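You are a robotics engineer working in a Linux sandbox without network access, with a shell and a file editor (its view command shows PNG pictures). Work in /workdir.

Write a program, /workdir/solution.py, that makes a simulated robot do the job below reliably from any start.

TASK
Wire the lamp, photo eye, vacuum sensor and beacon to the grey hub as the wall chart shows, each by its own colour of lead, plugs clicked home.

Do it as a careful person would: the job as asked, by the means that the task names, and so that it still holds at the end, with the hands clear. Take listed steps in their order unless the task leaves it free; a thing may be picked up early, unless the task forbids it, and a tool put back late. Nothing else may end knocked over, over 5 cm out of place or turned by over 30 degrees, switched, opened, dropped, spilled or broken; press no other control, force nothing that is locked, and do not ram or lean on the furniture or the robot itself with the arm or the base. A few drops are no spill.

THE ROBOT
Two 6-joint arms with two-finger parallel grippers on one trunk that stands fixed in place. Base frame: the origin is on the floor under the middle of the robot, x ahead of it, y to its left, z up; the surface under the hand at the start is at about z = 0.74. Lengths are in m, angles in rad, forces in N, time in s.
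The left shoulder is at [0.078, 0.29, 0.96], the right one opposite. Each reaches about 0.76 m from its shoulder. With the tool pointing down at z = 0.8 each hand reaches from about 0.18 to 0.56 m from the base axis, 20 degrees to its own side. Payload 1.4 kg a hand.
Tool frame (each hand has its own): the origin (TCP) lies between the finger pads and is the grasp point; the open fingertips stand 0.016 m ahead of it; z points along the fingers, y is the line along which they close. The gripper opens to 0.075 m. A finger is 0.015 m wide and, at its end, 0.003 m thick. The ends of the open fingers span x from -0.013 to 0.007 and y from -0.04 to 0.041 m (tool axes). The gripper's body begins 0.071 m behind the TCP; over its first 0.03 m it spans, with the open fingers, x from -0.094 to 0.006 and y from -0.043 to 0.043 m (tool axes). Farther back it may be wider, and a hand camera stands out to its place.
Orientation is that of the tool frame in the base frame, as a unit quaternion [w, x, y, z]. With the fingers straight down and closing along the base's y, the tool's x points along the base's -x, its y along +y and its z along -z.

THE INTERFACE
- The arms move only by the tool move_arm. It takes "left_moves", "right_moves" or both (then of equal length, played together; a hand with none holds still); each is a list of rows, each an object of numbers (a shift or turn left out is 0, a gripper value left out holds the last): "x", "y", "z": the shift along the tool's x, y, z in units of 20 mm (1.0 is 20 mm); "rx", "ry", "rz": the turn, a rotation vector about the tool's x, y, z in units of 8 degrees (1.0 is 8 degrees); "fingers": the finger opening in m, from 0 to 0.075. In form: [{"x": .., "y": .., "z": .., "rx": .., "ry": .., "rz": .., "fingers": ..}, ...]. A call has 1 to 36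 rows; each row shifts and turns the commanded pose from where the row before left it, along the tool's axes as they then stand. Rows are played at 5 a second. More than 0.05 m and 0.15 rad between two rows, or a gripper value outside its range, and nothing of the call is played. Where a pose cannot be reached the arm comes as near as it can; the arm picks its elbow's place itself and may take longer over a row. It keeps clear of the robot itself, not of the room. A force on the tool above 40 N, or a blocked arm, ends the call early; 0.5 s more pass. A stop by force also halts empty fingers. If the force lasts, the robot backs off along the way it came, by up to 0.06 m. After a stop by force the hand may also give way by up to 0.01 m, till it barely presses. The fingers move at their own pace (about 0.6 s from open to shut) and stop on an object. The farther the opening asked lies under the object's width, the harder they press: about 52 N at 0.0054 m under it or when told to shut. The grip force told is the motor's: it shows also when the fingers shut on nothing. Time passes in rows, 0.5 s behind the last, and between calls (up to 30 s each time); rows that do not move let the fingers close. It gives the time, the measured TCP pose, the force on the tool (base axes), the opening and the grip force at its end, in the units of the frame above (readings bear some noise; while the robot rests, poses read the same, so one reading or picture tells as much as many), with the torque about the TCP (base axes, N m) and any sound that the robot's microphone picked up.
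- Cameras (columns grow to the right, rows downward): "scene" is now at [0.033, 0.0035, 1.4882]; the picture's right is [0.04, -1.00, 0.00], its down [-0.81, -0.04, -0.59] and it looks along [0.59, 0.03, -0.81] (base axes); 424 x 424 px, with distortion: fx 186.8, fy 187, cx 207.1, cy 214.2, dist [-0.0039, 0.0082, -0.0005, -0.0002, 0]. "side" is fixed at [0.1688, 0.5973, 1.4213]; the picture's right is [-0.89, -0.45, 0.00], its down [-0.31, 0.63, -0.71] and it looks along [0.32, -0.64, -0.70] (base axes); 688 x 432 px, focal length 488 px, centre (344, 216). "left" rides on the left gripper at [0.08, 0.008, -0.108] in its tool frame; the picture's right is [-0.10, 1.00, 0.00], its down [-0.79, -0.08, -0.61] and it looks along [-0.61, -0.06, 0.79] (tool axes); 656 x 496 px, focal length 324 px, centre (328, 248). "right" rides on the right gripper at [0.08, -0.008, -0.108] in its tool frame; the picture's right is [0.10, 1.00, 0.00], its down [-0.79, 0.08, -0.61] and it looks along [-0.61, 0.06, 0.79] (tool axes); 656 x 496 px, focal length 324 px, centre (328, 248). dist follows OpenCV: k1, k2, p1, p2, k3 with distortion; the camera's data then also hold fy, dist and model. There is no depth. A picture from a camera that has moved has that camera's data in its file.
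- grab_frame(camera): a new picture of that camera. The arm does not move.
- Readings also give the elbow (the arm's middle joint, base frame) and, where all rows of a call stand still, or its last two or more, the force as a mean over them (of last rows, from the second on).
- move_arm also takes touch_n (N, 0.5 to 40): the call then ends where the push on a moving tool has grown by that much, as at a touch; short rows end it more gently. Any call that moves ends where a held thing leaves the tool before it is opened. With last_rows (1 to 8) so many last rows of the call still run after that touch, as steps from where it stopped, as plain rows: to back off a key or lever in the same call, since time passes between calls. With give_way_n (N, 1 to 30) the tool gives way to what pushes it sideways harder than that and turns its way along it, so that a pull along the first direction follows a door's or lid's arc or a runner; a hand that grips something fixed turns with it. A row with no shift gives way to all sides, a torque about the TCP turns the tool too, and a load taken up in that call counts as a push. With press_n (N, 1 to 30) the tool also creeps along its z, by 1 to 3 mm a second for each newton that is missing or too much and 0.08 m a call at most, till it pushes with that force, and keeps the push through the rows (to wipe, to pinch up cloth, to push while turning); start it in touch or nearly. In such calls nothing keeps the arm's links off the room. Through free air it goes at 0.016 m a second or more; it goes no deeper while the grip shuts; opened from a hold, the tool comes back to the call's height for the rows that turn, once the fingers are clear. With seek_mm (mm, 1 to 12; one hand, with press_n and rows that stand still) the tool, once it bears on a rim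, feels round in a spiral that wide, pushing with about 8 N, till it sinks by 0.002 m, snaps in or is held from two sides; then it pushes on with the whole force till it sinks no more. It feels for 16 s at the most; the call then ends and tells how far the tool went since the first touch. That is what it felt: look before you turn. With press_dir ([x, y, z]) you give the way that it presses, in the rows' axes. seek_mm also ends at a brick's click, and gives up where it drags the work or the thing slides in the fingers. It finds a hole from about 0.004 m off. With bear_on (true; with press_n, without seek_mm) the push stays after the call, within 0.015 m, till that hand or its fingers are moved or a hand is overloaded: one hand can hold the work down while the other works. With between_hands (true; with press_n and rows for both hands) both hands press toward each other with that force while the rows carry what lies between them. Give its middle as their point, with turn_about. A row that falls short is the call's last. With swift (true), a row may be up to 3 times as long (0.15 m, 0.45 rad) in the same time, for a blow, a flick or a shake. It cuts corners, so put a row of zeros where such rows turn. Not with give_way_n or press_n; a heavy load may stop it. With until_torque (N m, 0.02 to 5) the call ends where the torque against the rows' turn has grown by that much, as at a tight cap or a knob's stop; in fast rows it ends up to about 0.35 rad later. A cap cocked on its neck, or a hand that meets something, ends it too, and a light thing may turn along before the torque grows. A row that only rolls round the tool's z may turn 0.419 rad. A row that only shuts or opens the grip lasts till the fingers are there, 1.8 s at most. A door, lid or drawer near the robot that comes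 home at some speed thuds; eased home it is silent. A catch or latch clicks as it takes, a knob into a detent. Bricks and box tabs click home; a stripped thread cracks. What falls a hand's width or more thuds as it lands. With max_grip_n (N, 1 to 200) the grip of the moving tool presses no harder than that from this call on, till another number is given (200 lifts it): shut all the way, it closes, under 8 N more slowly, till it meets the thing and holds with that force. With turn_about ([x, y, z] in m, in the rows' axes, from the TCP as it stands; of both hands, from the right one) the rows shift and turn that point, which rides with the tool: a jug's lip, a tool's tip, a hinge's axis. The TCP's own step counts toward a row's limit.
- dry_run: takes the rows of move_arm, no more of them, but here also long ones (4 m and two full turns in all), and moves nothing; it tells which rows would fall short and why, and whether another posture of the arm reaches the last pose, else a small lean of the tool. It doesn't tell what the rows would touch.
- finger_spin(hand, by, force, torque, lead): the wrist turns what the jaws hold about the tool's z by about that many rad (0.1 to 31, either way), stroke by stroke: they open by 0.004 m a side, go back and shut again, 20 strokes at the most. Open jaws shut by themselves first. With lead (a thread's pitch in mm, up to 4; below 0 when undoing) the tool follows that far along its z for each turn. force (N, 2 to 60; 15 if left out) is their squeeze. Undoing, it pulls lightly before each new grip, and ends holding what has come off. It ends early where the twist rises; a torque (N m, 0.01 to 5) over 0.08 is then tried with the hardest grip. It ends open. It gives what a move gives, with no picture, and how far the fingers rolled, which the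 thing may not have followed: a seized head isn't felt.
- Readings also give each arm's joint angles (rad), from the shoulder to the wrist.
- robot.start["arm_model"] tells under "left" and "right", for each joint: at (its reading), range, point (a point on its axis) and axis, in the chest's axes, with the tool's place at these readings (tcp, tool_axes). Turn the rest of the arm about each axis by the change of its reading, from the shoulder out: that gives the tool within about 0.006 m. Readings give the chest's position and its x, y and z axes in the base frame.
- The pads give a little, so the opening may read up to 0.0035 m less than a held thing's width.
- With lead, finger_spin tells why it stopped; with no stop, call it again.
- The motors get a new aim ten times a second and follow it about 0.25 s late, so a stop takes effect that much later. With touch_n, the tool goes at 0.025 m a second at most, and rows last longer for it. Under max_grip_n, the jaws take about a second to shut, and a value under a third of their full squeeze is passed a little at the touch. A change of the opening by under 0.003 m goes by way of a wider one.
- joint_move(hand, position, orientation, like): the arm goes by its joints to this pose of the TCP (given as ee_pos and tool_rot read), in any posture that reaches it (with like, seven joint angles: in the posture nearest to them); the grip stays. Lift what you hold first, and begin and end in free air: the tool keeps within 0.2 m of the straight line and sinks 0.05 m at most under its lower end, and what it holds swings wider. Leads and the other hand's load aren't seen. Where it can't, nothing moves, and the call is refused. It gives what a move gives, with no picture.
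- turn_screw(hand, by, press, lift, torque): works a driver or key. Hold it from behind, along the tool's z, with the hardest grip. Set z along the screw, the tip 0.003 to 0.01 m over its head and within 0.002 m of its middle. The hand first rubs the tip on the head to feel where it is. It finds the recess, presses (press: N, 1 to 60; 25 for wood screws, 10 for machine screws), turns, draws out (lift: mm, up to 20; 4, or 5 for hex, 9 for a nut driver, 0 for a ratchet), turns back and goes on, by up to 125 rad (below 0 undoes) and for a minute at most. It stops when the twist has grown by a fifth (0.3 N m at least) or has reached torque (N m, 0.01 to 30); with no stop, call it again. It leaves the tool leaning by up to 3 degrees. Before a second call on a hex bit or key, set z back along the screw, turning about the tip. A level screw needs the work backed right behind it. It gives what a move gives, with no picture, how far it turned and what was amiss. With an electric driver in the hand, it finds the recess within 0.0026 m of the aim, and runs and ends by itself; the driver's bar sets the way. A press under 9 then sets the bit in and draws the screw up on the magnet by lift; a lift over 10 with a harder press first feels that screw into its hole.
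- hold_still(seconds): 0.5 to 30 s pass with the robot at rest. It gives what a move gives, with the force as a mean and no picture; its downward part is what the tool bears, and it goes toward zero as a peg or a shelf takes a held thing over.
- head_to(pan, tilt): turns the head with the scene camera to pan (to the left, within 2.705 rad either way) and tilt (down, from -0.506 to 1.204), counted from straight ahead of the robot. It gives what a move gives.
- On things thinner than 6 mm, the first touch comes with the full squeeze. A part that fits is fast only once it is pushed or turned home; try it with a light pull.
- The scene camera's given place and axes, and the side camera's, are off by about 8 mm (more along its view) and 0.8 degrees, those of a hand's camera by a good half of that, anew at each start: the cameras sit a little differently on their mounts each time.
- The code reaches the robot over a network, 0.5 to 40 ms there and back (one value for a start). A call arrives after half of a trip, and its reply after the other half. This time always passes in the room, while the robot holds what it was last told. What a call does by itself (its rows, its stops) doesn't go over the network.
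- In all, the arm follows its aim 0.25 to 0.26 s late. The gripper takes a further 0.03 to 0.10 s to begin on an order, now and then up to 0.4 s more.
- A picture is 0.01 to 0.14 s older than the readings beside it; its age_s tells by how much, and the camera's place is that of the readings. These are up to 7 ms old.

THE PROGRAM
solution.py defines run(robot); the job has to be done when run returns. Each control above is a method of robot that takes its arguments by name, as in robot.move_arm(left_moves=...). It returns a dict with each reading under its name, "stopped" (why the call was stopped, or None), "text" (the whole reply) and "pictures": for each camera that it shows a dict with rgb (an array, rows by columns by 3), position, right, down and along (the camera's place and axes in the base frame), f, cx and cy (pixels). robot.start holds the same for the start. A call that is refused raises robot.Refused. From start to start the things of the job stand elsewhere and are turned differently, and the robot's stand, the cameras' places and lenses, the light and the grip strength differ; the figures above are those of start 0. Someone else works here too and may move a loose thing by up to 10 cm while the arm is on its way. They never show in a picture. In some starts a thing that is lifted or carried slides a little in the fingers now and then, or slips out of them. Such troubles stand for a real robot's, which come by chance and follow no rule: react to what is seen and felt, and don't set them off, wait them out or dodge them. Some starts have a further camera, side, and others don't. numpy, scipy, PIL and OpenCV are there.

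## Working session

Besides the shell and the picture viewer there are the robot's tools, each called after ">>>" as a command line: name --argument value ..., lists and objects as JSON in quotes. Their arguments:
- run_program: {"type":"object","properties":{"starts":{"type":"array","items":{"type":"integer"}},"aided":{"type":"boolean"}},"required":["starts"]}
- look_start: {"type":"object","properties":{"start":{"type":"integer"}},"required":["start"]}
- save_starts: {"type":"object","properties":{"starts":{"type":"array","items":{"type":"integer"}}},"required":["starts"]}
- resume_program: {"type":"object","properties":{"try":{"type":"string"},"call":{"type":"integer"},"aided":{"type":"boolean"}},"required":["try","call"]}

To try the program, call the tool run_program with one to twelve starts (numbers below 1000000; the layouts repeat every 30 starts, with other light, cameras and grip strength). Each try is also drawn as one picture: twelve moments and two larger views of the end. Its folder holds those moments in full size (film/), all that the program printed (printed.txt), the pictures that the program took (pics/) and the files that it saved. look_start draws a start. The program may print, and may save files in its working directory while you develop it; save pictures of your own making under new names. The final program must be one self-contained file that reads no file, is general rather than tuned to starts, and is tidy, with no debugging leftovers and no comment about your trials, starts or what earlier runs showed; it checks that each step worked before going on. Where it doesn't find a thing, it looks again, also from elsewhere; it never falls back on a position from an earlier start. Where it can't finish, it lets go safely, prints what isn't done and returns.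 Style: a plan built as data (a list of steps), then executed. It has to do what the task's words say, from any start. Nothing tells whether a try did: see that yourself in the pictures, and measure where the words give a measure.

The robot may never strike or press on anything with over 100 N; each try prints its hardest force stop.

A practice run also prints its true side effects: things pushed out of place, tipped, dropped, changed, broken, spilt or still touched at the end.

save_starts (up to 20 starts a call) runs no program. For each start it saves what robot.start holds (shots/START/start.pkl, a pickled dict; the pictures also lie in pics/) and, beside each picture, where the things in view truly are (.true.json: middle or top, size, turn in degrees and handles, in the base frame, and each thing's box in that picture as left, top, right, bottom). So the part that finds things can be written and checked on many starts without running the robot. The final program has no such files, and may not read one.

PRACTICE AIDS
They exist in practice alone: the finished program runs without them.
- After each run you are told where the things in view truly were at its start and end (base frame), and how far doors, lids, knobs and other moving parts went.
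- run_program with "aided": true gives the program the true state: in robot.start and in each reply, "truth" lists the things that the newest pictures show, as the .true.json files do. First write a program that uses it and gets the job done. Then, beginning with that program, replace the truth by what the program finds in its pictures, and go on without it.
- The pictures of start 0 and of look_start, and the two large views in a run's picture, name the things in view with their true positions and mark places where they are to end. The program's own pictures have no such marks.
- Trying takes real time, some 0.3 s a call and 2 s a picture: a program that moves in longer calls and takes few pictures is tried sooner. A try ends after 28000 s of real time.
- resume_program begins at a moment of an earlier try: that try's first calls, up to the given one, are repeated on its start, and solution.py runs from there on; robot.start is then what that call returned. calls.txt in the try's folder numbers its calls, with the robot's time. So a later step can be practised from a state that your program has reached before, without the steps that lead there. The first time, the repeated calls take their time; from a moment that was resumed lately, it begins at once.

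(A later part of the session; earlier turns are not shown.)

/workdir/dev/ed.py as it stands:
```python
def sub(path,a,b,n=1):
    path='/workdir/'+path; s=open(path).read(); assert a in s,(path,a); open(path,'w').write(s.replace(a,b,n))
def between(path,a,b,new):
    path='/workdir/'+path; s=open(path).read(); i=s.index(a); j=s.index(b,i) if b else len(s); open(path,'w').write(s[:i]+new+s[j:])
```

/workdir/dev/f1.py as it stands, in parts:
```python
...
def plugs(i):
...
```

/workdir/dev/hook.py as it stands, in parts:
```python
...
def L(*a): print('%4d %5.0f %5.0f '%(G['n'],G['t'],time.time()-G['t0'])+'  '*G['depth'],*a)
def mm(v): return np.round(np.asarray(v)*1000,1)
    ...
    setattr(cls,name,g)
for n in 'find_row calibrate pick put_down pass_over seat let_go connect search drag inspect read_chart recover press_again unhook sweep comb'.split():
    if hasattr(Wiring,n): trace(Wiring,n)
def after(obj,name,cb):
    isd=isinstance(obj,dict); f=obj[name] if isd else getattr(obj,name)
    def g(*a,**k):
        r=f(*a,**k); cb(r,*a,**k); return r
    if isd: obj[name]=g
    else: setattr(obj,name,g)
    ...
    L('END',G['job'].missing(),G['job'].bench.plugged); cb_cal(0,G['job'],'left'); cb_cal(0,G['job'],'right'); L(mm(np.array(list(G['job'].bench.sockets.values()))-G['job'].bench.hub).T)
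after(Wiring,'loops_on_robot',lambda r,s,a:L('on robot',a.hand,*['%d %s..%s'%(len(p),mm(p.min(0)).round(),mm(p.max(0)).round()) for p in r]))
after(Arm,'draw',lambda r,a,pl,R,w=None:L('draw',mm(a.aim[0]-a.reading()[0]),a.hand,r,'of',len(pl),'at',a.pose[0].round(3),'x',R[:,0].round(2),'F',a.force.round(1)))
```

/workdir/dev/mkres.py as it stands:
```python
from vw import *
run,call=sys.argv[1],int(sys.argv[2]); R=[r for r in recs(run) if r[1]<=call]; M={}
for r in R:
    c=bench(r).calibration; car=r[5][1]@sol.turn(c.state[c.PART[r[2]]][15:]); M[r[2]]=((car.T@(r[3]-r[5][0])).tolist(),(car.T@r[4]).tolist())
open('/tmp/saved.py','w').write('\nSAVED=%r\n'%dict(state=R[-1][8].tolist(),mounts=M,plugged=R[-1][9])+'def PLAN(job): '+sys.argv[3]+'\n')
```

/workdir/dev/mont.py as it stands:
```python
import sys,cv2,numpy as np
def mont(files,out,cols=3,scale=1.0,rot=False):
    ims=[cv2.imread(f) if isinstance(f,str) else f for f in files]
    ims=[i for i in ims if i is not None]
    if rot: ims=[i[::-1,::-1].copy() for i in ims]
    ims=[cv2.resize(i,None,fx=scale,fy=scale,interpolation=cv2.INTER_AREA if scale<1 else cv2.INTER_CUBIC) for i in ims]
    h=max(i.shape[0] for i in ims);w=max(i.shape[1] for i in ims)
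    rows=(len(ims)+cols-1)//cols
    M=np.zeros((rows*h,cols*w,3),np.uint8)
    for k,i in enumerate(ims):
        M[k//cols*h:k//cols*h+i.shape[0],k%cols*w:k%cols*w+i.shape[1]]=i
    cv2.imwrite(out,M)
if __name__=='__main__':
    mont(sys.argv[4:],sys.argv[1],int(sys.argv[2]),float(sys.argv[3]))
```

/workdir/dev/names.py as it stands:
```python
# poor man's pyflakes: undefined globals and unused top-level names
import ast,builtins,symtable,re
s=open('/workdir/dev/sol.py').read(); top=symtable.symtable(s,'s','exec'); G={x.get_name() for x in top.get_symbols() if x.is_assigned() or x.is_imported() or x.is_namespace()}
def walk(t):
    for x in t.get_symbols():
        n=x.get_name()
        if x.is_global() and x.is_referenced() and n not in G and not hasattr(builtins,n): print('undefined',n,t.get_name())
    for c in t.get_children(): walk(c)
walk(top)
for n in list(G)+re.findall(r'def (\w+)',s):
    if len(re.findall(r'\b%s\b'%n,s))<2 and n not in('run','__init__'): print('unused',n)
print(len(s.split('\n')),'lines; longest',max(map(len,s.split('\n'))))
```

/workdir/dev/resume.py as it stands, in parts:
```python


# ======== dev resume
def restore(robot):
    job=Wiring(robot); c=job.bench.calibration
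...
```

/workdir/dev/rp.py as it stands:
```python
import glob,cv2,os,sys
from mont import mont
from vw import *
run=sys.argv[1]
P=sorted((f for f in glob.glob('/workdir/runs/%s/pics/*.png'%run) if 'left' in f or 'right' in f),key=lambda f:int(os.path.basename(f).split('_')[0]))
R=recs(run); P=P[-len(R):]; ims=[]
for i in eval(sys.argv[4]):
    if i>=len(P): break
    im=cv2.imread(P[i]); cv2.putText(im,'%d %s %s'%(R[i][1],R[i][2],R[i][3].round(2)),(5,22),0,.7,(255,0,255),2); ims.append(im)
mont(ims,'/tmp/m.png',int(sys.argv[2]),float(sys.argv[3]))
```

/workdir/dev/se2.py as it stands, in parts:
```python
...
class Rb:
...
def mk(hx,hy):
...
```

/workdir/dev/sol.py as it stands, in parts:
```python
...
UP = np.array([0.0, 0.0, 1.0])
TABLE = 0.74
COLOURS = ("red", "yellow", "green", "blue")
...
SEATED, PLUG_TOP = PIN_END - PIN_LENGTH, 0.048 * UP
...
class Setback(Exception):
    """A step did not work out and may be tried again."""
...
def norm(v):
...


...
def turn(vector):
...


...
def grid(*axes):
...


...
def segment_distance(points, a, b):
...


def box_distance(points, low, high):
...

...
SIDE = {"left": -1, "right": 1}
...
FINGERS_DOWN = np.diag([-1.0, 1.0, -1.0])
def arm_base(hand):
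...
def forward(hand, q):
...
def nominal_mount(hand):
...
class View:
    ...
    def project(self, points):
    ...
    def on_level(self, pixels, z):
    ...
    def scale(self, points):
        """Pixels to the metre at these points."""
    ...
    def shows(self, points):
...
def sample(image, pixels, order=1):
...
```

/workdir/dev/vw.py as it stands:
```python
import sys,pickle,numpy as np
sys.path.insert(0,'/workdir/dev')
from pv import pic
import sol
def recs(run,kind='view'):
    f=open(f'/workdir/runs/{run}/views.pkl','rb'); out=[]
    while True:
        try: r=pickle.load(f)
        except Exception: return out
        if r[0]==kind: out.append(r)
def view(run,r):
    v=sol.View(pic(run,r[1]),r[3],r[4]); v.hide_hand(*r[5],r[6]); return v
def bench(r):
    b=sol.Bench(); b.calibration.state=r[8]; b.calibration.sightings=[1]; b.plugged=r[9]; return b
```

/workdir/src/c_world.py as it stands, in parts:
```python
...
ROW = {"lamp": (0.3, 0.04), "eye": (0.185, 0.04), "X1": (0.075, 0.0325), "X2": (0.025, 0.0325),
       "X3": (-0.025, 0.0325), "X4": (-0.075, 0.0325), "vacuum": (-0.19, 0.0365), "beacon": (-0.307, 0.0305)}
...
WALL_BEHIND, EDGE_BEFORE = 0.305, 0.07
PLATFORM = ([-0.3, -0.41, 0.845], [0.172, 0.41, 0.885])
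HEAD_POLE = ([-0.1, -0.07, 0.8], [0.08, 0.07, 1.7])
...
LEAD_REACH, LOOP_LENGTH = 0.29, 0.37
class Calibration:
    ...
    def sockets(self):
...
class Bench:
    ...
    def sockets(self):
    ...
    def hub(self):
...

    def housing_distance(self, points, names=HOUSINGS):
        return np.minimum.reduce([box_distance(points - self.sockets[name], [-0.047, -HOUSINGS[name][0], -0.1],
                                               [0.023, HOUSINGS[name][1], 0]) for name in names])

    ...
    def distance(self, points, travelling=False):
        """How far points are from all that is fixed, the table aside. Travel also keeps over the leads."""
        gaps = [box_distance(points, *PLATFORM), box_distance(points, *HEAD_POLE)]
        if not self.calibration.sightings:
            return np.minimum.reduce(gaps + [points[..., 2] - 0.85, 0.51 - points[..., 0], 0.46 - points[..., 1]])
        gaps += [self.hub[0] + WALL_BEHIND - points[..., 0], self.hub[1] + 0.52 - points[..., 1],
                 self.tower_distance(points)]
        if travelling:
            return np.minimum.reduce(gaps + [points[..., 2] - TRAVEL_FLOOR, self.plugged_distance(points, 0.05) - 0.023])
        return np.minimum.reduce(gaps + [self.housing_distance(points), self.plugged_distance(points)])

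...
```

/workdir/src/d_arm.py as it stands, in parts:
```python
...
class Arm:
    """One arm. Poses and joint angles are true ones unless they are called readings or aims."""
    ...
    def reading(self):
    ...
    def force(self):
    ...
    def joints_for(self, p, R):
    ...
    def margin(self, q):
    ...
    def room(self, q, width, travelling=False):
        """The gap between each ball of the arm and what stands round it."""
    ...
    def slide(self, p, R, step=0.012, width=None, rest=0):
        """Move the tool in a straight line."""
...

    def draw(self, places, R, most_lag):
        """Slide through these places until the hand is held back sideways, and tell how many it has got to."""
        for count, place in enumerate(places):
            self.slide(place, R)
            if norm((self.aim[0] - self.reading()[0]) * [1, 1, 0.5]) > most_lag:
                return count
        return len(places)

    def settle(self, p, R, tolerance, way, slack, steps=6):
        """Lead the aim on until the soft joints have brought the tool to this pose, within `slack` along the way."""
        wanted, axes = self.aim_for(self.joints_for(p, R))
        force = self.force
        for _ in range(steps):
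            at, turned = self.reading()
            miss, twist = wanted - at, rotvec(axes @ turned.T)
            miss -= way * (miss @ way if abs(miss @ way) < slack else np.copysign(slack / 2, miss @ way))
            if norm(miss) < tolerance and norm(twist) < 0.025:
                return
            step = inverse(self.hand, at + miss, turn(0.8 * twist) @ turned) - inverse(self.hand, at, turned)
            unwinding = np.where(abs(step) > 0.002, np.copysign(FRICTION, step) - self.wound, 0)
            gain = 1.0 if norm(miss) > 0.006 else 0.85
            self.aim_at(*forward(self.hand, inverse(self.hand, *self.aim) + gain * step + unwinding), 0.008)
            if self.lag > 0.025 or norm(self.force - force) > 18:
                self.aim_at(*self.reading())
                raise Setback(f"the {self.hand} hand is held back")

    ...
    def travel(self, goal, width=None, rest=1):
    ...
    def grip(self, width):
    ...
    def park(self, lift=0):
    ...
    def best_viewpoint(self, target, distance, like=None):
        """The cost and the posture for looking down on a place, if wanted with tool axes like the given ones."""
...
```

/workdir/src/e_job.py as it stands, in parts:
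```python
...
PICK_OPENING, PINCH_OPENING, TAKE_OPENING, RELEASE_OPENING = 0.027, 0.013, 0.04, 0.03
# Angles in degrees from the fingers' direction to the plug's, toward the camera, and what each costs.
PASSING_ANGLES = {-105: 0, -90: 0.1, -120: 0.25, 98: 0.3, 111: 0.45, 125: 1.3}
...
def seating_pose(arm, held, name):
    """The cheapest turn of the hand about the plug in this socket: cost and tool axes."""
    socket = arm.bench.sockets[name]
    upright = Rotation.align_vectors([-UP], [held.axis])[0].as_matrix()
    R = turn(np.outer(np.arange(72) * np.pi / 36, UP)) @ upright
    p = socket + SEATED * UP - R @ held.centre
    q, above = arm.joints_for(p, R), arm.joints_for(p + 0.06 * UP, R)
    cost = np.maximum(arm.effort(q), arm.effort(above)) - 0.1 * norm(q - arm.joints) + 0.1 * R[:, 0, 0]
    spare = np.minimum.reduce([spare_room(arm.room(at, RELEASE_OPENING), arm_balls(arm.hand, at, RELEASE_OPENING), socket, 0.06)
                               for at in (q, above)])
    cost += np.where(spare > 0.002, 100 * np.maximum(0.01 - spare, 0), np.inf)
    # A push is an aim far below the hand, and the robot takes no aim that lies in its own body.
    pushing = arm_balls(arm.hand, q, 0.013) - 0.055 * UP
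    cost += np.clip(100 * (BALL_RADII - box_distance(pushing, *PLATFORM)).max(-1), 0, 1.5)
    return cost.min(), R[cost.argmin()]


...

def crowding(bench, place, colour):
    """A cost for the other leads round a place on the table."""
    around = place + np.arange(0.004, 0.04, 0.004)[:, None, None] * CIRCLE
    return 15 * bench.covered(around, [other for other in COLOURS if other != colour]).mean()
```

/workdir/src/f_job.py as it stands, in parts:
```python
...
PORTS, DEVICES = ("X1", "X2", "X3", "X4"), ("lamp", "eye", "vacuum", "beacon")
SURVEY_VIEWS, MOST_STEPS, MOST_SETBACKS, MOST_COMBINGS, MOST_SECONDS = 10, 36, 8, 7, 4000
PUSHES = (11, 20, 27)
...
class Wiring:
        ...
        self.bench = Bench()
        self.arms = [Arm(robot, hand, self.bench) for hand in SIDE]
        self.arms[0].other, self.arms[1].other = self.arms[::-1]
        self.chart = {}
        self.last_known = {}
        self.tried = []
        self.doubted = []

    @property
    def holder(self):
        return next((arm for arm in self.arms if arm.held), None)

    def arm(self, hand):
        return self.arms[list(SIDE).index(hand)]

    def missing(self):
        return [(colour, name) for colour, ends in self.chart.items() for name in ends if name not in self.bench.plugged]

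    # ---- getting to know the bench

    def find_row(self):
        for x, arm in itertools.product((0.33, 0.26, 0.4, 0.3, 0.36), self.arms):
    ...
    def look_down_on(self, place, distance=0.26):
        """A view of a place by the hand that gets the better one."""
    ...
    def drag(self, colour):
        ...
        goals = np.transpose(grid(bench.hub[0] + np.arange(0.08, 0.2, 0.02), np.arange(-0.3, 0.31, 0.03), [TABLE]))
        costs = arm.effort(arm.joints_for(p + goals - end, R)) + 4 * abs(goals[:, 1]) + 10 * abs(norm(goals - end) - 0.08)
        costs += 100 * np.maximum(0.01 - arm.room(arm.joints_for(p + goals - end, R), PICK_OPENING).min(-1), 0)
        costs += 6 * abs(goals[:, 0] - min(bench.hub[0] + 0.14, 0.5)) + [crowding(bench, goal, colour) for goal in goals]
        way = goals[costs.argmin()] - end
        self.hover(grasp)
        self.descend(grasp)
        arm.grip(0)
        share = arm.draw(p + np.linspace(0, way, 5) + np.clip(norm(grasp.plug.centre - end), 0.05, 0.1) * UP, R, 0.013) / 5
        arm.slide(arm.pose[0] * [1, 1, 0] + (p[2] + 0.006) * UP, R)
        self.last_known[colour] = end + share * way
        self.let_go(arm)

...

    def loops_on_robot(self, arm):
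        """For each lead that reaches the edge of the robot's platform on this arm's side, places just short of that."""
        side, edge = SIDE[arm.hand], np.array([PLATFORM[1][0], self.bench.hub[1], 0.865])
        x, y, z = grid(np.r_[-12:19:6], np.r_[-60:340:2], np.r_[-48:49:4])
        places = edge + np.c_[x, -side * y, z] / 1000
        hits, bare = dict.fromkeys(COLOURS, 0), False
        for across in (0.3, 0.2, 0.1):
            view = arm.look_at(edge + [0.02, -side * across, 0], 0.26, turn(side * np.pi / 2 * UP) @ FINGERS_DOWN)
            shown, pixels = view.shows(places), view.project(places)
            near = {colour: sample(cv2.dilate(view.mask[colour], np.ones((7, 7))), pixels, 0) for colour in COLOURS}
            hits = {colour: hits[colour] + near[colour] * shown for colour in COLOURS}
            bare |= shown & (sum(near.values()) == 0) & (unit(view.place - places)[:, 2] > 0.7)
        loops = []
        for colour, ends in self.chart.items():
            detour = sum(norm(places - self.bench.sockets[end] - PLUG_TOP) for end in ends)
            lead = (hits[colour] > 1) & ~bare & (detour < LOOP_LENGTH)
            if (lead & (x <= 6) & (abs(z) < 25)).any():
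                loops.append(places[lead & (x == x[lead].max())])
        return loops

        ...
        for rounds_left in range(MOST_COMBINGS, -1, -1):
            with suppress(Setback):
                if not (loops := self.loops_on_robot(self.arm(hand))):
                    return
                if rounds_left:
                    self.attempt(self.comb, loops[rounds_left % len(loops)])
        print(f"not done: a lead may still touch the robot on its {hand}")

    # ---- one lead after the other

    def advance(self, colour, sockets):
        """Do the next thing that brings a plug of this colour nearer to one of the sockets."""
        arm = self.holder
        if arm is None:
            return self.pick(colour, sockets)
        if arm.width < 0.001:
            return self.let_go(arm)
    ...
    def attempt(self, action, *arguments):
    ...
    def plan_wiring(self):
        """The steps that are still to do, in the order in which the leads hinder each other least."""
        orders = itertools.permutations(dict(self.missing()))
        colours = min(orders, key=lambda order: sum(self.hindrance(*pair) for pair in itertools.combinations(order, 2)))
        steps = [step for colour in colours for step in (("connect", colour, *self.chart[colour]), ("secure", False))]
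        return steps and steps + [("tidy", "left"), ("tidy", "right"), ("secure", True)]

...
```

```bash
cd /workdir/dev; cat > e.py <<'E'
from ed import *
sub('src/c_world.py','PLATFORM = ([-0.3, -0.41, 0.845], [0.172, 0.41, 0.885])','PLATFORM = ([-0.3, -0.445, 0.785], [0.163, 0.445, 0.858])')
sub('src/c_world.py','''        gaps = [box_distance(points, *PLATFORM), box_distance(points, *HEAD_POLE)]
''','''        gaps = [box_distance(points, *PLATFORM), box_distance(points, *HEAD_POLE)]
        gaps += [segment_distance(points - arm_base(hand), -0.11 * UP, -0.04 * UP) - 0.06 for hand in SIDE]
''')
E
python3 e.py; ./build.sh; python3 se2.py
```

```text
hub 0.205 -0.028  camera dir bins 0(wall),45,90(left),135,180(robot),-135,-90,-45
   lamp l    -       -    0.7/-8  0.2/-8  0.5/-15 0.2/-8  0.7/-8     -    | r    -       -       -    2.7/-40    -       -       -       -   
    eye l    -    2.4/30  0.7/-8  0.2/-8  0.2/-8  0.2/-8  0.7/-8     -    | r 2.3/30     -       -    0.2/-8  0.2/-8     -    2.5/30  2.3/30 
     X1 l 2.7/30  2.7/30  0.8/-8  0.5/-15 0.5/-15 0.5/-15 1.6/-28    -    | r 2.0/30     -       -    0.5/-15 0.5/-15 0.6/-15    -    2.5/30 
     X2 l 2.3/30  2.5/30  0.8/-8  0.5/-15 0.5/-15 0.5/-15    -       -    | r 2.3/30     -       -    0.5/-15 0.5/-15 0.5/-15 0.8/-8  2.5/30 
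     X3 l 2.0/30  2.5/30     -    0.7/-15 0.5/-15 0.5/-15    -       -    | r 2.7/30     -    1.3/-15 0.5/-15 0.5/-15 0.5/-15 0.8/-8  2.7/30 
     X4 l 1.8/30  2.5/30     -    1.1/-8  0.5/-15 0.5/-15    -       -    | r    -       -    0.8/-15 0.5/-15 0.5/-15 0.5/-15 0.8/-8  3.1/30 
 vacuum l    -       -       -       -       -    1.1/-15    -       -    | r    -       -    0.8/-8  0.4/-8  0.4/-8  0.4/-8  0.8/-8     -   
 beacon l    -       -       -       -       -       -       -       -    | r    -       -       -    2.3/-40 0.5/-15 0.5/-15 0.8/-15    -   
hub 0.22 0.074  camera dir bins 0(wall),45,90(left),135,180(robot),-135,-90,-45
   lamp l    -       -    0.0/0   0.0/0   0.2/-8  0.1/0   0.0/0   1.5/30  | r    -       -       -       -       -       -       -       -   
    eye l    -    1.6/15  0.0/0   0.1/0   0.2/-8  0.1/0   0.0/0      -    | r    -       -       -    2.4/-40    -       -       -       -   
     X1 l    -    1.2/30  0.0/0   0.2/-8  0.5/-15 0.2/-8  0.0/0      -    | r 1.3/30     -       -    0.5/-15 0.5/-15 3.1/0   1.4/30  1.2/30 
     X2 l    -    1.2/30  0.0/0   0.2/-8  0.5/-15 0.2/-8  0.4/-8     -    | r 1.2/30     -       -    0.5/-15 0.5/-15 1.2/-8  0.8/15  1.2/30 
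     X3 l    -    1.2/30  0.0/0   0.2/-8  0.5/-15 0.2/-8  0.9/-15    -    | r 1.2/30     -       -    0.5/-15 0.5/-15 0.3/-8  0.3/15  1.2/30 
     X4 l 1.5/30  1.2/30  0.0/0   0.2/-8  0.5/-15 0.4/-8  2.3/-40    -    | r 1.5/30     -    2.5/-40 0.3/-8  0.5/-15 0.2/-8  0.0/0   1.2/30 
 vacuum l 1.2/30  1.2/30  1.2/30  1.7/0   0.4/-8  0.4/-8     -       -    | r 2.9/15     -    0.2/-8  0.2/-8  0.4/-8  0.2/-8  0.0/0   1.2/30 
 beacon l    -    3.0/30     -       -       -    1.6/-28    -       -    | r    -       -       -    2.3/-40 0.5/-15 0.2/-8  0.0/0   2.1/15 
hub 0.26 0.03  camera dir bins 0(wall),45,90(left),135,180(robot),-135,-90,-45
   lamp l    -    0.3/-8  0.0/0   0.0/0   0.2/-8  0.0/0   0.0/0   0.0/0   | r    -       -       -       -       -       -       -       -   
    eye l    -    0.0/0   0.0/0   0.0/0   0.2/-8  0.0/0   0.0/0      -    | r    -       -       -    1.6/-28    -       -    1.4/30  1.5/30 
     X1 l 1.1/0   0.0/0   0.0/0   0.0/0   0.2/-8  0.0/0   0.1/0      -    | r 0.3/15     -       -    0.0/0   0.2/-8  0.3/15  0.3/15  0.3/15 
     X2 l 0.7/15  0.0/0   0.0/0   0.0/0   0.2/-8  0.0/0   0.5/-8     -    | r 0.3/15     -       -    0.0/0   0.2/-8  0.0/0   0.0/0   0.3/0  
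     X3 l 0.4/15  0.0/0   0.0/0   0.0/0   0.2/-8  0.0/0   1.0/-15    -    | r 0.3/15     -    1.7/-28 0.0/0   0.2/-8  0.0/0   0.0/0   0.0/0  
     X4 l 0.3/15  0.0/0   0.0/0   0.0/0   0.2/-8  0.0/0      -       -    | r 0.6/15     -    0.6/-8  0.0/0   0.2/-8  0.0/0   0.0/0   0.0/0  
 vacuum l    -    1.0/15  1.0/15     -    2.3/0   0.2/-8     -       -    | r    -       -    0.0/0   0.0/0   0.2/-8  0.0/0   0.0/0   0.0/0  
 beacon l    -       -       -       -       -       -       -       -    | r    -       -    1.0/15  2.5/-40 0.2/-8  0.0/0   0.0/0   0.0/0  
```

```bash
cd /workdir/dev; cat > e.py <<'E'
from ed import *
sub('src/c_world.py','PLATFORM = ([-0.3, -0.445, 0.785], [0.163, 0.445, 0.858])','''PLATFORM_EDGE = np.array([0.158, 0.0, 0.85])
PLATFORM = ([-0.3, -0.445, 0.785], PLATFORM_EDGE + [0.005, 0.445, 0.008])''')
sub('src/c_world.py','''    def housing_distance(''','''    @property
    def standoff(self):
        """How far the row is from the robot's platform."""
        return self.hub[0] - PLATFORM_EDGE[0]

    def housing_distance(''')
sub('src/e_job.py',''' - 0.1 * norm(q - arm.joints) + 0.1 * R[:, 0, 0]
''',''' - 0.1 * norm(q - arm.joints)
    # The lead stays bent toward the camera: best away from the table, unless it could then reach the robot.
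    cost += 0.1 * R[:, 0, 0] + 2 * np.maximum(-R[:, 0, 0], 0) * (arm.bench.standoff < 0.15)
''')
sub('src/e_job.py','''def crowding(''','''def plan_raising(arm, pinch):
    """The cost and the tool poses for swinging a pinched lead up about the row, which puts no pull on its plugs."""
    pivot = np.array([arm.bench.hub[0], pinch[1], arm.bench.hub[2] + 0.055])
    swings = turn(np.outer(np.linspace(0, 1.3, 11), [0, 1, 0]))
    lean, yaw = grid([-0.25, 0, 0.25], [-0.4, 0, 0.4])
    R = swings[:, None] @ turn(np.outer(lean, [0, 1, 0])) @ turn(np.outer(yaw, UP)) @ FINGERS_DOWN
    p = pivot + swings @ (pinch - pivot)
    q, above = arm.joints_for(p[:, None], R), arm.joints_for(p[0] + RAISING_APPROACH, R[0])
    free = np.cumprod((arm.margin(q) > 0.07) & (arm.room(q, 0).min(-1) > 0), 0) * (arm.margin(above) > 0.07)
    cost = np.where(free[3], abs(yaw) - 0.3 * free.sum(0) + 0.1 * norm(above - arm.joints), np.inf)
    best = cost.argmin()
    return cost[best], arm, list(zip(p, R[:, best]))[:free[:, best].sum()]


def crowding(''')
sub('src/e_job.py','''# Angles in degrees from''','''RAISING_APPROACH = np.array([0.025, 0.0, 0.08])
# Angles in degrees from''')
between('src/f_job.py','    def loops_on_robot(','    # ---- one lead after','''    def loops_on_robot(self):
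        """For each lead that reaches the edge of the robot's platform, a place on it just short of that."""
        bench = self.bench
        x, y, z = grid([-0.008, 0.002, 0.028], np.arange(-0.42, 0.42, 0.002), np.arange(-0.05, 0.026, 0.005))
        places, count = PLATFORM_EDGE + np.c_[x, y, z], 0
        misses = {colour: np.zeros(len(places)) for colour in COLOURS}
        for across in np.linspace(-0.24, 0.24, 7):
            view = self.look_down_on(PLATFORM_EDGE + [0.02, across, 0], 0.22)
            pixels = view.project(places)
            past_housings = bench.housing_distance(view.on_level(pixels, TABLE + 0.02), ("lamp", "eye")) > 0.008
            shown = view.shows(places) & (past_housings | (x > 0.01)) & ((view.place[0] > PLATFORM_EDGE[0]) | (z >= 0))
            count += shown
            for colour, miss in misses.items():
                gaps = cv2.distanceTransform(1 - view.mask[colour], cv2.DIST_L2, 5)
                np.maximum(miss, shown * sample(gaps, pixels) / view.scale(places), out=miss)
        loops = []
        for colour, miss in misses.items():
            detour = sum(norm(places - bench.sockets[end] - PLUG_TOP) for end in self.chart[colour])
            lead = (miss < 0.002) & (count > 1) & (detour < LOOP_LENGTH)
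            if len(touching := places[lead & (x < 0.01)]):
                gaps = norm(places[lead, None] - touching).min(1) + 10 * miss[lead] + (x[lead] < 0.01) * 0.07
                strand = places[lead & (abs(y - y[lead][gaps.argmin()]) < 0.01) & (x == x[lead][gaps.argmin()])]
                loops.append(np.r_[places[:, 0].max(), np.median(strand[:, 1:], 0)])
        return loops

    def raise_loop(self, pinch):
        cost, arm, poses = min((plan_raising(arm, pinch) for arm in self.arms), key=lambda plan: plan[0])
        if not np.isfinite(cost):
            raise Setback("the lead by the platform is out of reach")
        p, R = poses[0]
        arm.other.park()
        arm.travel(arm.joints_for(p + RAISING_APPROACH, R), 0.05, rest=0)
        arm.slide(p + 0.03 * UP, R)
        arm.settle(p, R, 0.003, UP, 0.003, steps=3)
        arm.grip(0)
        arm.draw(poses[1:], 0.011)
        arm.grip(0.05)
        p, R = arm.pose
        arm.slide(p - 0.07 * R[:, 2] + 0.02 * UP, R)

    def tidy(self):
        """Stand up the loops of lead that have come to rest on the robot."""
        if self.bench.standoff > LOOP_LENGTH / 2:
            return
        for rounds_left in range(MOST_RAISINGS, -1, -1):
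            with suppress(Setback):
                if not (loops := self.loops_on_robot()):
                    return
                if rounds_left:
                    self.attempt(self.raise_loop, loops[rounds_left % len(loops)])
        print("not done: a lead may still touch the robot")

''')
sub('src/f_job.py','MOST_COMBINGS, MOST_SECONDS = 10, 36, 8, 7, 4000','MOST_RAISINGS, MOST_SECONDS = 10, 36, 8, 6, 4000')
sub('src/f_job.py','[("tidy", "left"), ("tidy", "right"), ("secure", True)]','[("tidy",), ("secure", True)]')
sub('src/f_job.py','''        share = arm.draw(p + np.linspace(0, way, 5) + np.clip(norm(grasp.plug.centre - end), 0.05, 0.1) * UP, R, 0.013) / 5
''','''        high = p + np.clip(norm(grasp.plug.centre - end), 0.05, 0.1) * UP
        share = arm.draw([(place, R) for place in np.linspace(high, high + way, 5)], 0.013) / 5
''')
between('src/d_arm.py','    def draw(','    def settle(','''    def draw(self, poses, most_lag):
        """Slide through these poses until the hand is held back sideways, and tell how many it has got to."""
        for count, pose in enumerate(poses):
            self.slide(*pose)
            if norm((self.aim[0] - self.reading()[0]) * [1, 1, 0.5]) > most_lag:
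                return count
        return len(poses)

''')
between('dev/hook.py',"after(Wiring,'loops_on_robot'",None,'''after(Wiring,'loops_on_robot',lambda r,s:L('on robot',*[mm(p).round() for p in r]))
after(Arm,'draw',lambda r,a,pl,w=None:L('draw',mm(a.aim[0]-a.reading()[0]),a.hand,r,'of',len(pl),'at',a.pose[0].round(3),'z',a.pose[1][:,2].round(2),'F',a.force.round(1)))
''')
sub('dev/hook.py','unhook sweep comb','tidy raise_loop')
E
python3 e.py; ./build.sh; python3 names.py; cat > se3.py <<'E'
from se2 import *
Arm.sighting_count=lambda s:10
for hx in (0.205,0.22,0.27):
  job=mk(hx,0.0); job.bench.plugged={n:'red' for n in ROW}
  for z in (0.81,0.85):
    print(hx,z,[ '%.2f:'%y+'/'.join(str(len(r[2])*int(np.isfinite(r[0]))) for r in [plan_raising(a,np.array([0.186,y,z])) for a in job.arms]) for y in np.arange(0,0.4,0.05)])
for y in np.arange(0,0.3,0.04):
    out=[]
    for arm in job.arms:
        o=arm.other; r=dict(Rb.start); r[o.hand+'_ee_pos']=[0.28,-0.35*SIDE[o.hand],0.98]; arm.reply=o.reply=r
        try:
            c,q=arm.best_viewpoint(PLATFORM_EDGE+[.02,y,0],.22); p,R=forward(arm.hand,q)
            out.append('%s c %.1f cam %s x %s'%(arm.hand,c,p+R@nominal_mount(arm.hand)[0],R[:,0]))
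        except Setback: out.append(arm.hand+' -')
    print('%.2f'%y,' | '.join(out))
E
python3 se3.py
```

```text
1796 lines; longest 129
0.205 0.81 ['0.00:6/6', '0.05:8/7', '0.10:10/8', '0.15:11/4', '0.20:9/0', '0.25:10/0', '0.30:0/0', '0.35:10/0']
0.205 0.85 ['0.00:5/5', '0.05:7/6', '0.10:9/6', '0.15:9/0', '0.20:10/0', '0.25:10/0', '0.30:6/0', '0.35:10/0']
0.22 0.81 ['0.00:5/5', '0.05:8/7', '0.10:10/7', '0.15:10/4', '0.20:10/0', '0.25:9/0', '0.30:0/0', '0.35:9/0']
0.22 0.85 ['0.00:4/4', '0.05:5/6', '0.10:9/6', '0.15:9/0', '0.20:9/0', '0.25:9/0', '0.30:6/0', '0.35:9/0']
0.27 0.81 ['0.00:5/5', '0.05:7/6', '0.10:8/6', '0.15:8/4', '0.20:9/0', '0.25:6/0', '0.30:0/0', '0.35:6/0']
0.27 0.85 ['0.00:4/4', '0.05:4/5', '0.10:7/5', '0.15:7/0', '0.20:7/0', '0.25:7/0', '0.30:5/0', '0.35:7/0']
0.00 left c 0.1 cam [0.18 0.   1.07] x [-0.82 -0.47  0.33] | right c 0.1 cam [0.18 0.   1.07] x [-0.82  0.47  0.33]
0.04 left c 0.1 cam [0.18 0.04 1.07] x [-0.82 -0.47  0.33] | right c 0.2 cam [0.18 0.04 1.07] x [-0.82  0.47  0.33]
0.08 left c 0.1 cam [0.18 0.08 1.07] x [-0.82 -0.47  0.33] | right c 0.2 cam [0.18 0.08 1.07] x [-0.82  0.47  0.33]
0.12 left c 0.1 cam [0.18 0.12 1.07] x [-0.82 -0.47  0.33] | right c 0.3 cam [0.18 0.12 1.07] x [-0.82  0.47  0.33]
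0.16 left c 0.1 cam [0.18 0.16 1.07] x [-0.82 -0.47  0.33] | right c 0.6 cam [0.18 0.16 1.07] x [-0.82  0.47  0.33]
0.20 left c 0.2 cam [0.18 0.2  1.07] x [-0.47 -0.82  0.33] | right c 0.7 cam [0.18 0.16 1.07] x [-0.82  0.4   0.42]
0.24 left c 0.3 cam [0.18 0.24 1.07] x [-0.47 -0.82  0.33] | right c 1.0 cam [0.18 0.2  1.07] x [-0.82  0.4   0.42]
0.28 left c 0.3 cam [0.18 0.28 1.07] x [-0.47 -0.82  0.33] | right c 1.4 cam [0.18 0.18 1.09] x [-0.82  0.31  0.49]
```

```bash
cd /workdir/dev; cat > e.py <<'E'
from ed import *
sub('src/f_job.py','for across in np.linspace(-0.24, 0.24, 7):','for across in np.linspace(*np.clip(bench.hub[1] + np.array([-0.25, 0.25]), -0.28, 0.28), 7):')
E
python3 e.py; ./build.sh; python3 mkres.py 018_start47 793 "job.execute([('tidy',),('stand_clear',)])"; echo "MOST_RAISINGS=4" >> /tmp/saved.py; cd ..; dev/build.sh dev/hook.py dev/resume.py /tmp/saved.py
```

```text
(no output)
```

>>> resume_program --try "018_start47" --call 793 --aided true

```text
start 47: the program ran to its end; ended at 1209 s after 137 calls; force stops 0; side effects: yellow lead is still touched; picture: runs/024_start47/film.png
truly, at the start (base frame, m): yellow lead middle [0.291, -0.187, 0.742]; yellow plug middle [0.341, -0.064, 0.747], turned -27.0 degrees; yellow plug middle [0.301, -0.05, 0.747], turned -76.0 degrees; red lead middle [0.317, 0.305, 0.742]; red plug middle [0.343, 0.172, 0.747], turned 23.0 degrees; red plug middle [0.3, 0.173, 0.747], turned 28.0 degrees; green lead middle [0.345, 0.178, 0.743]; green plug middle [0.33, 0.039, 0.747], turned -10.0 degrees; green plug middle [0.293, 0.059, 0.747], turned -9.0 degrees; blue lead middle [0.444, -0.15, 0.742]; blue plug middle [0.453, -0.015, 0.747], turned -8.0 degrees; blue plug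 middle [0.411, -0.019, 0.747], turned -164.0 degrees
truly, at the end (base frame, m): yellow lead middle [0.154, 0.198, 0.86]; yellow plug middle [0.225, 0.255, 0.798], turned -110.0 degrees; yellow plug middle [0.226, 0.146, 0.789], turned -47.0 degrees; red lead middle [0.23, 0.192, 0.83]; red plug middle [0.224, 0.095, 0.789], turned -57.0 degrees; red plug middle [0.225, 0.368, 0.797], turned 103.0 degrees; green lead middle [0.219, -0.053, 0.827]; green plug middle [0.225, 0.044, 0.788], turned 74.0 degrees; blue lead middle [0.209, -0.114, 0.829]; blue plug middle [0.225, -0.12, 0.792], turned -13.0 degrees; blue plug middle [0.225, -0.005, 0.788], turned -31.0 degrees
```

```bash
cd /workdir; cut -c1-170 runs/024_start47/log.txt | head -40
```

```text
   0     0     2  > tidy
  15  1063    27    on robot [186. 158. 845.]
  15  1063    27    > raise_loop [0.186 0.158 0.845]
  19  1071    36      grip left w 1.5 F [ 0.1 -0.5  0.1] at [0.185 0.159 0.844] z [ 0.24  0.01 -0.97]
  27  1078    45      draw [-6.2  3.5 -0.4] left 8 of 8 at [0.224 0.155 0.865] z [-0.68 -0.01 -0.73] F [-3.5 -0.1 -1.5]
  29  1081    50      TEXT ['left hand out of reach, approached as far as the arm can: row 4 (row 4: joint 4 at its end (1 is at the shoulder); short by 0.013 m and 0.0 r
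setback: the left arm cannot go on
  29  1081    50    > recover
  45  1097    73    on robot [186. 164. 855.]
  45  1097    73    > raise_loop [0.186 0.164 0.855]
  49  1103    81      grip left w 1.9 F [0.2 0.2 0.8] at [0.186 0.164 0.855] z [ 0.25  0.01 -0.97]
  57  1111    91      draw [-4.6  3.4 -2.2] left 8 of 8 at [0.231 0.161 0.872] z [-0.68 -0.01 -0.73] F [-2.2  1.  -0.9]
  59  1113    94      TEXT ['left hand out of reach, approached as far as the arm can: row 3 (row 3: joint 4 at its end (1 is at the shoulder); short by 0.011 m and 0.0 r
setback: the left arm cannot go on
  59  1113    94    > recover
  75  1133   121    on robot [186. 168. 855.]
  75  1133   121    > raise_loop [0.186 0.168 0.855]
  79  1141   130      grip left w 2.0 F [0.2 0.2 0.4] at [0.186 0.169 0.857] z [ 0.24  0.01 -0.97]
  87  1148   139      draw [-5.5  3.8 -3.6] left 8 of 8 at [0.232 0.164 0.873] z [-0.68 -0.01 -0.73] F [-3.3  1.2 -0.5]
  89  1151   142      TEXT ['left hand out of reach, approached as far as the arm can: row 3 (row 3: joint 4 at its end (1 is at the shoulder); short by 0.013 m and 0.0 r
setback: the left arm cannot go on
  89  1151   142    > recover
 105  1169   164    on robot [186. 170. 855.]
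 105  1169   164    > raise_loop [0.186 0.17  0.855]
 109  1177   173      grip left w 1.9 F [-0.1  0.4  0.5] at [0.184 0.17  0.854] z [ 0.24  0.   -0.97]
 117  1184   184      draw [-5.2  2.8 -2.1] left 8 of 8 at [0.232 0.167 0.872] z [-0.69 -0.02 -0.72] F [-3.6  0.3 -1.4]
 119  1187   187      TEXT ['left hand out of reach, approached as far as the arm can: row 3 (row 3: joint 4 at its end (1 is at the shoulder); short by 0.014 m and 0.0 r
setback: the left arm cannot go on
 119  1187   187    > recover
 135  1205   212    on robot [186. 170. 860.]
not done: a lead may still touch the robot
 137  1209   218  END [] {'X2': 'red', 'lamp': 'red', 'X3': 'green', 'beacon': 'green', 'X1': 'yellow', 'eye': 'yellow', 'X4': 'blue', 'vacuum': 'blue'}
 137  1209   218  cal [ 0.1 -0.1  0.2  1.   2.4  2.4] [0.05 0.01 0.84 1.11 0.09] [0.1 0.4 0.3] [ 0.2  -0.27 -0.02] hub [0.219  0.0736 0.7716] [1, 1, 3, 4, 6, 5, 5, 3, 4, 
 137  1209   218  cal [ 0.   0.2  0.1 -0.3 -1.9 -0.7] [0.04 0.   0.71 0.96 0.87] [-0.1 -0.  -0.6] [-0.18 -0.33  0.  ] hub [0.219  0.0736 0.7716] [1, 1, 3, 4, 6, 5, 5, 3, 
 137  1209   218  [[  -2.8   -1.6   -0.7   -0.3    0.3    0.7    1.9    3. ]
 [ 299.6  185.    75.    25.   -25.   -75.  -190.  -308.1]
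 [   8.8    8.7    0.3    0.2   -0.2   -0.3    3.3   -3.4]]
```

```bash
cd /workdir/dev; python3 rp.py 024_start47 3 0.8 '[5,12,19,26,33,34]'
```

```text
(no output)
```

View /tmp/m.png

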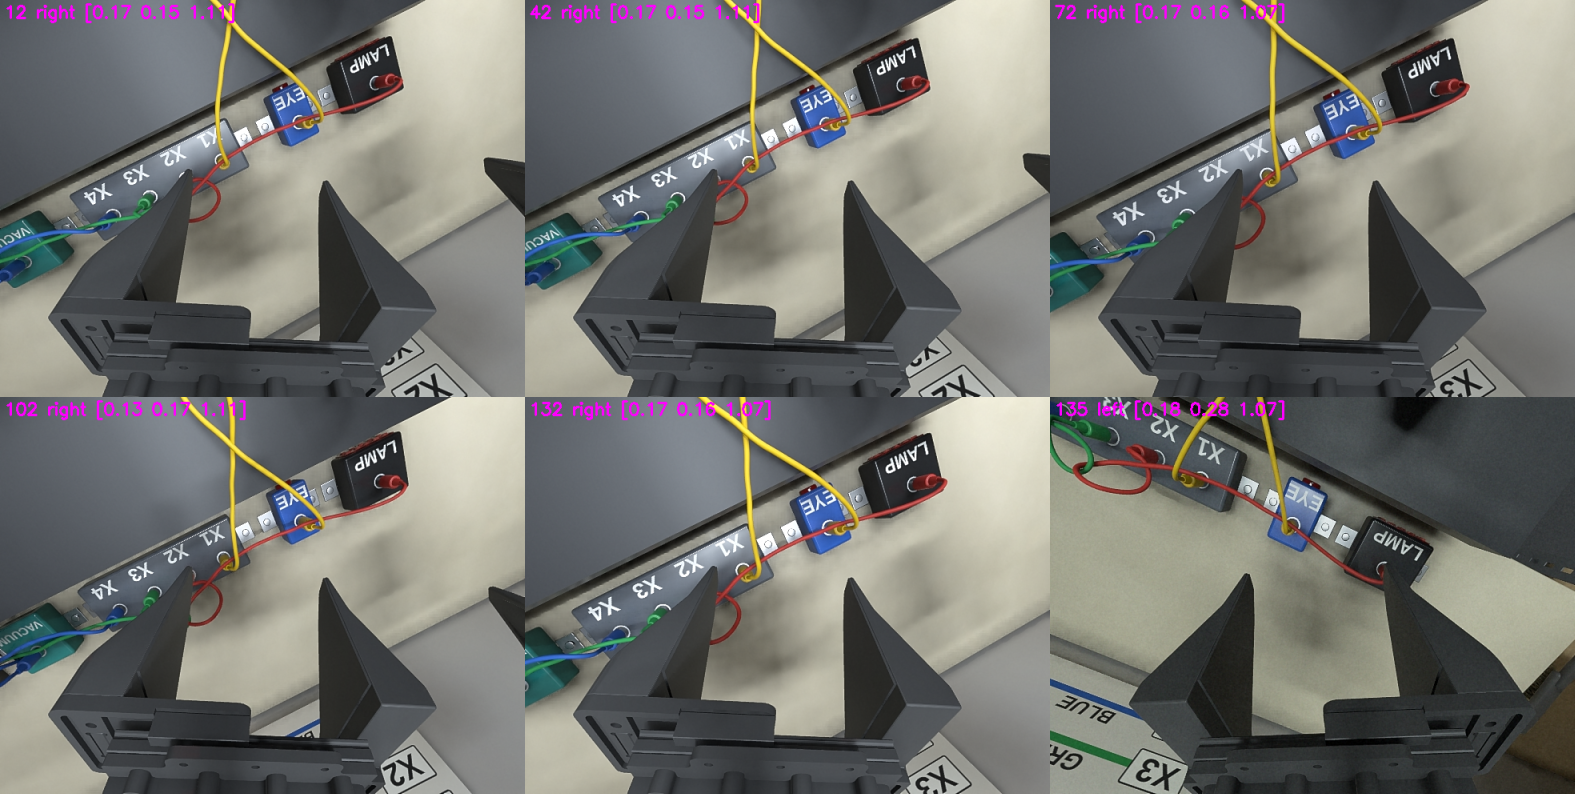

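```bash
cd /workdir/dev; cat > e.py <<'E'
from ed import *
between('src/e_job.py','def plan_raising(','def crowding(','''def plan_swinging(arm, pinch, socket):
    """The cost and the tool poses for turning a pinched lead round its plug, away from the robot."""
    share = np.linspace(0, 1, 13)[:, None, None]
    first, way, lean = grid(np.r_[-0.4, 0, 0.4, 2.74, 3.14, 3.54], [1, -1], [0, 0.2, -0.2])
    bearing = np.arctan2(*(pinch - socket)[1::-1])
    yaws = share * (way * (-way * bearing % (2 * np.pi)))[:, None] * UP
    swings = turn(yaws.reshape(-1, 3)).reshape(*yaws.shape, 3)
    R = turn(np.outer(lean, [0, 1, 0])) @ swings @ turn(np.outer(first, UP)) @ FINGERS_DOWN
    rise = np.sin(np.pi * share)
    p = socket + swings @ (pinch - socket) * (1 - rise * [0.3, 0.3, 0]) + 0.012 * rise * UP
    q, above = arm.joints_for(p, R), arm.joints_for(p + 0.07 * UP, R)
    free = np.cumprod((np.minimum(arm.margin(q), arm.margin(above)) > 0.07) & (arm.room(q, 0.02).min(-1) > 0), 0)
    cost = 0.2 * abs(np.sin(first)) + abs(lean) - 0.3 * free.sum(0) + 0.1 * norm(q[0] - arm.joints)
    cost = np.where(free[6], cost, np.inf)
    best = cost.argmin()
    return cost[best], arm, list(zip(p[:, best], R[:, best]))[:free[:, best].sum()]


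''')
sub('src/e_job.py','RAISING_APPROACH = np.array([0.025, 0.0, 0.08])\n','')
between('src/f_job.py','    def raise_loop(','    def tidy(','''    def swing_away(self, colour, pinch):
        socket = min((self.bench.sockets[end] for end in self.chart[colour]), key=lambda place: norm(place - pinch))
        cost, arm, poses = min((plan_swinging(arm, pinch, socket) for arm in self.arms), key=lambda plan: plan[0])
        if not np.isfinite(cost):
            raise Setback(f"the {colour} lead is out of reach")
        p, R = poses[0]
        arm.other.park()
        arm.travel(arm.joints_for(p + 0.07 * UP, R), 0.05, rest=0)
        arm.slide(p + 0.02 * UP, R)
        arm.settle(p, R, 0.003, UP, 0.003, steps=3)
        arm.grip(0)
        arm.draw(poses[1:], 0.011)
        arm.grip(0.05)
        p, R = arm.pose
        arm.slide(p + 0.07 * UP, R)

''')
sub('src/f_job.py','loops.append(np.r_[places[:, 0].max(), np.median(strand[:, 1:], 0)])','loops.append((colour, np.r_[places[:, 0].max(), np.median(strand[:, 1:], 0)]))')
sub('src/f_job.py','self.attempt(self.raise_loop, loops[','self.attempt(self.swing_away, *loops[')
sub('src/f_job.py','MOST_RAISINGS','MOST_SWINGS',5)
sub('src/f_job.py','Stand up the loops of lead that have come to rest on the robot.','Turn away the loops of lead that have come to rest on the robot.')
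sub('dev/hook.py','raise_loop','swing_away'); sub('dev/hook.py','[mm(p).round() for p in r]','[(c,mm(p).round()) for c,p in r]'); sub('dev/hook.py',"'z',a.pose[1][:,2].round(2),'F'","'x',a.pose[1][:,0].round(2),'F'")
E
python3 e.py; ./build.sh; python3 names.py; cat > se3.py <<'E'
from se2 import *
Arm.sighting_count=lambda s:10
for hx in (0.205,0.22,0.27):
  job=mk(hx,0.0)
  for z in (0.81,0.85):
    print(hx,z,[ '%.2f:'%y+'/'.join(str(len(r[2])*int(np.isfinite(r[0]))) for r in [plan_swinging(a,np.array([0.186,y,z]),np.array([hx,y,.772])) for a in job.arms]) for y in np.arange(0,0.4,0.05)])
E
python3 se3.py; python3 mkres.py 018_start47 793 "job.execute([('tidy',),('stand_clear',)])"; echo "MOST_SWINGS=3" >> /tmp/saved.py; cd ..; dev/build.sh dev/hook.py dev/resume.py /tmp/saved.py
```

```text
1800 lines; longest 129
0.205 0.81 ['0.00:13/13', '0.05:13/13', '0.10:13/13', '0.15:13/0', '0.20:12/0', '0.25:0/0', '0.30:0/0', '0.35:0/0']
0.205 0.85 ['0.00:13/13', '0.05:13/13', '0.10:13/0', '0.15:13/0', '0.20:13/0', '0.25:11/0', '0.30:10/0', '0.35:11/0']
0.22 0.81 ['0.00:13/13', '0.05:13/13', '0.10:13/13', '0.15:13/0', '0.20:12/0', '0.25:0/0', '0.30:0/0', '0.35:0/0']
0.22 0.85 ['0.00:13/13', '0.05:13/13', '0.10:13/13', '0.15:13/0', '0.20:12/0', '0.25:11/0', '0.30:10/0', '0.35:11/0']
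0.27 0.81 ['0.00:13/13', '0.05:12/13', '0.10:12/13', '0.15:12/11', '0.20:11/0', '0.25:10/0', '0.30:0/0', '0.35:10/0']
0.27 0.85 ['0.00:13/13', '0.05:12/13', '0.10:12/12', '0.15:12/0', '0.20:11/0', '0.25:10/0', '0.30:10/0', '0.35:10/0']
```

>>> resume_program --try "018_start47" --call 793 --aided true

```text
start 47: the program ran to its end; ended at 1199 s after 119 calls; force stops 0; side effects: yellow lead is still touched; picture: runs/025_start47/film.png
truly, at the start (base frame, m): yellow lead middle [0.291, -0.187, 0.742]; yellow plug middle [0.341, -0.064, 0.747], turned -27.0 degrees; yellow plug middle [0.301, -0.05, 0.747], turned -76.0 degrees; red lead middle [0.317, 0.305, 0.742]; red plug middle [0.343, 0.172, 0.747], turned 23.0 degrees; red plug middle [0.3, 0.173, 0.747], turned 28.0 degrees; green lead middle [0.345, 0.178, 0.743]; green plug middle [0.33, 0.039, 0.747], turned -10.0 degrees; green plug middle [0.293, 0.059, 0.747], turned -9.0 degrees; blue lead middle [0.444, -0.15, 0.742]; blue plug middle [0.453, -0.015, 0.747], turned -8.0 degrees; blue plug middle [0.411, -0.019, 0.747], turned -164.0 degrees
truly, at the end (base frame, m): yellow lead middle [0.18, 0.184, 0.861]; yellow plug middle [0.226, 0.255, 0.798], turned -110.0 degrees; yellow plug middle [0.226, 0.145, 0.789], turned -47.0 degrees; red lead middle [0.23, 0.192, 0.831]; red plug middle [0.224, 0.095, 0.789], turned -57.0 degrees; red plug middle [0.225, 0.368, 0.797], turned 103.0 degrees; green lead middle [0.219, -0.053, 0.827]; green plug middle [0.225, 0.044, 0.788], turned 74.0 degrees; blue lead middle [0.209, -0.114, 0.829]; blue plug middle [0.225, -0.12, 0.792], turned -13.0 degrees; blue plug middle [0.225, -0.005, 0.788], turned -31.0 degrees
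```

```bash
cd /workdir; cut -c1-170 runs/025_start47/log.txt | head -30
```

```text
   0     0     2  > tidy
  15  1063    23    on robot ('yellow', array([186., 158., 850.]))
  15  1063    23    > swing_away yellow [0.186 0.158 0.85 ]
  19  1070    32      grip left w 1.9 F [ 0.3 -0.6  0.4] at [0.189 0.157 0.85 ] z [ 0.02 -0.01 -1.  ]
  31  1081    47      draw [-0.4 -1.8 -1.6] left 12 of 12 at [0.252 0.15  0.852] x [0.76 0.65 0.01] F [ 0.6  1.1 -0.7]
  49  1105    84    on robot ('yellow', array([186., 191., 860.]))
  49  1105    84    > swing_away yellow [0.186 0.191 0.86 ]
  53  1112    92      grip left w 1.9 F [-0.1 -0.6  0.4] at [0.187 0.191 0.861] z [ 0. -0. -1.]
  65  1124   108      draw [-1.  -2.5 -4.1] left 12 of 12 at [0.273 0.151 0.864] x [0.59 0.81 0.01] F [-1.6  2.2 -0.9]
  83  1148   141    on robot ('yellow', array([186., 198., 865.]))
  83  1148   141    > swing_away yellow [0.186 0.198 0.865]
  87  1160   156      grip left w 0.7 F [ 0.1 -0.5  0.6] at [0.186 0.199 0.866] z [-0.  0. -1.]
  99  1171   170      draw [-3.3  0.7 -7.3] left 12 of 12 at [0.289 0.258 0.872] x [ 0.08 -1.    0.  ] F [ 0.7 -0.4  1. ]
 117  1194   202    on robot ('yellow', array([186., 204., 865.]))
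not done: a lead may still touch the robot
 119  1199   208  END [] {'X2': 'red', 'lamp': 'red', 'X3': 'green', 'beacon': 'green', 'X1': 'yellow', 'eye': 'yellow', 'X4': 'blue', 'vacuum': 'blue'}
 119  1199   208  cal [ 0.1 -0.1  0.2  1.   2.4  2.4] [0.05 0.01 0.84 1.11 0.09] [0.  0.4 0.3] [ 0.2  -0.27 -0.02] hub [0.219  0.0736 0.7716] [1, 2, 3, 4, 6, 5, 4, 2, 1, 
 119  1199   208  cal [ 0.   0.2  0.1 -0.3 -1.9 -0.7] [0.04 0.   0.7  0.96 0.87] [-0.1  0.  -0.6] [-0.18 -0.33 -0.  ] hub [0.219  0.0736 0.7716] [1, 2, 3, 4, 6, 5, 4, 2, 
 119  1199   208  [[  -2.8   -1.6   -0.7   -0.3    0.3    0.7    1.9    3. ]
 [ 299.7  185.    75.    25.   -25.   -74.9 -189.9 -308.1]
 [   8.9    8.7    0.4    0.2   -0.2   -0.3    3.5   -3.4]]
```

```bash
cd /workdir/dev; python3 rp.py 025_start47 3 0.8 '[11,12,13,18,19,20,25,26,27]'
```

```text
(no output)
```

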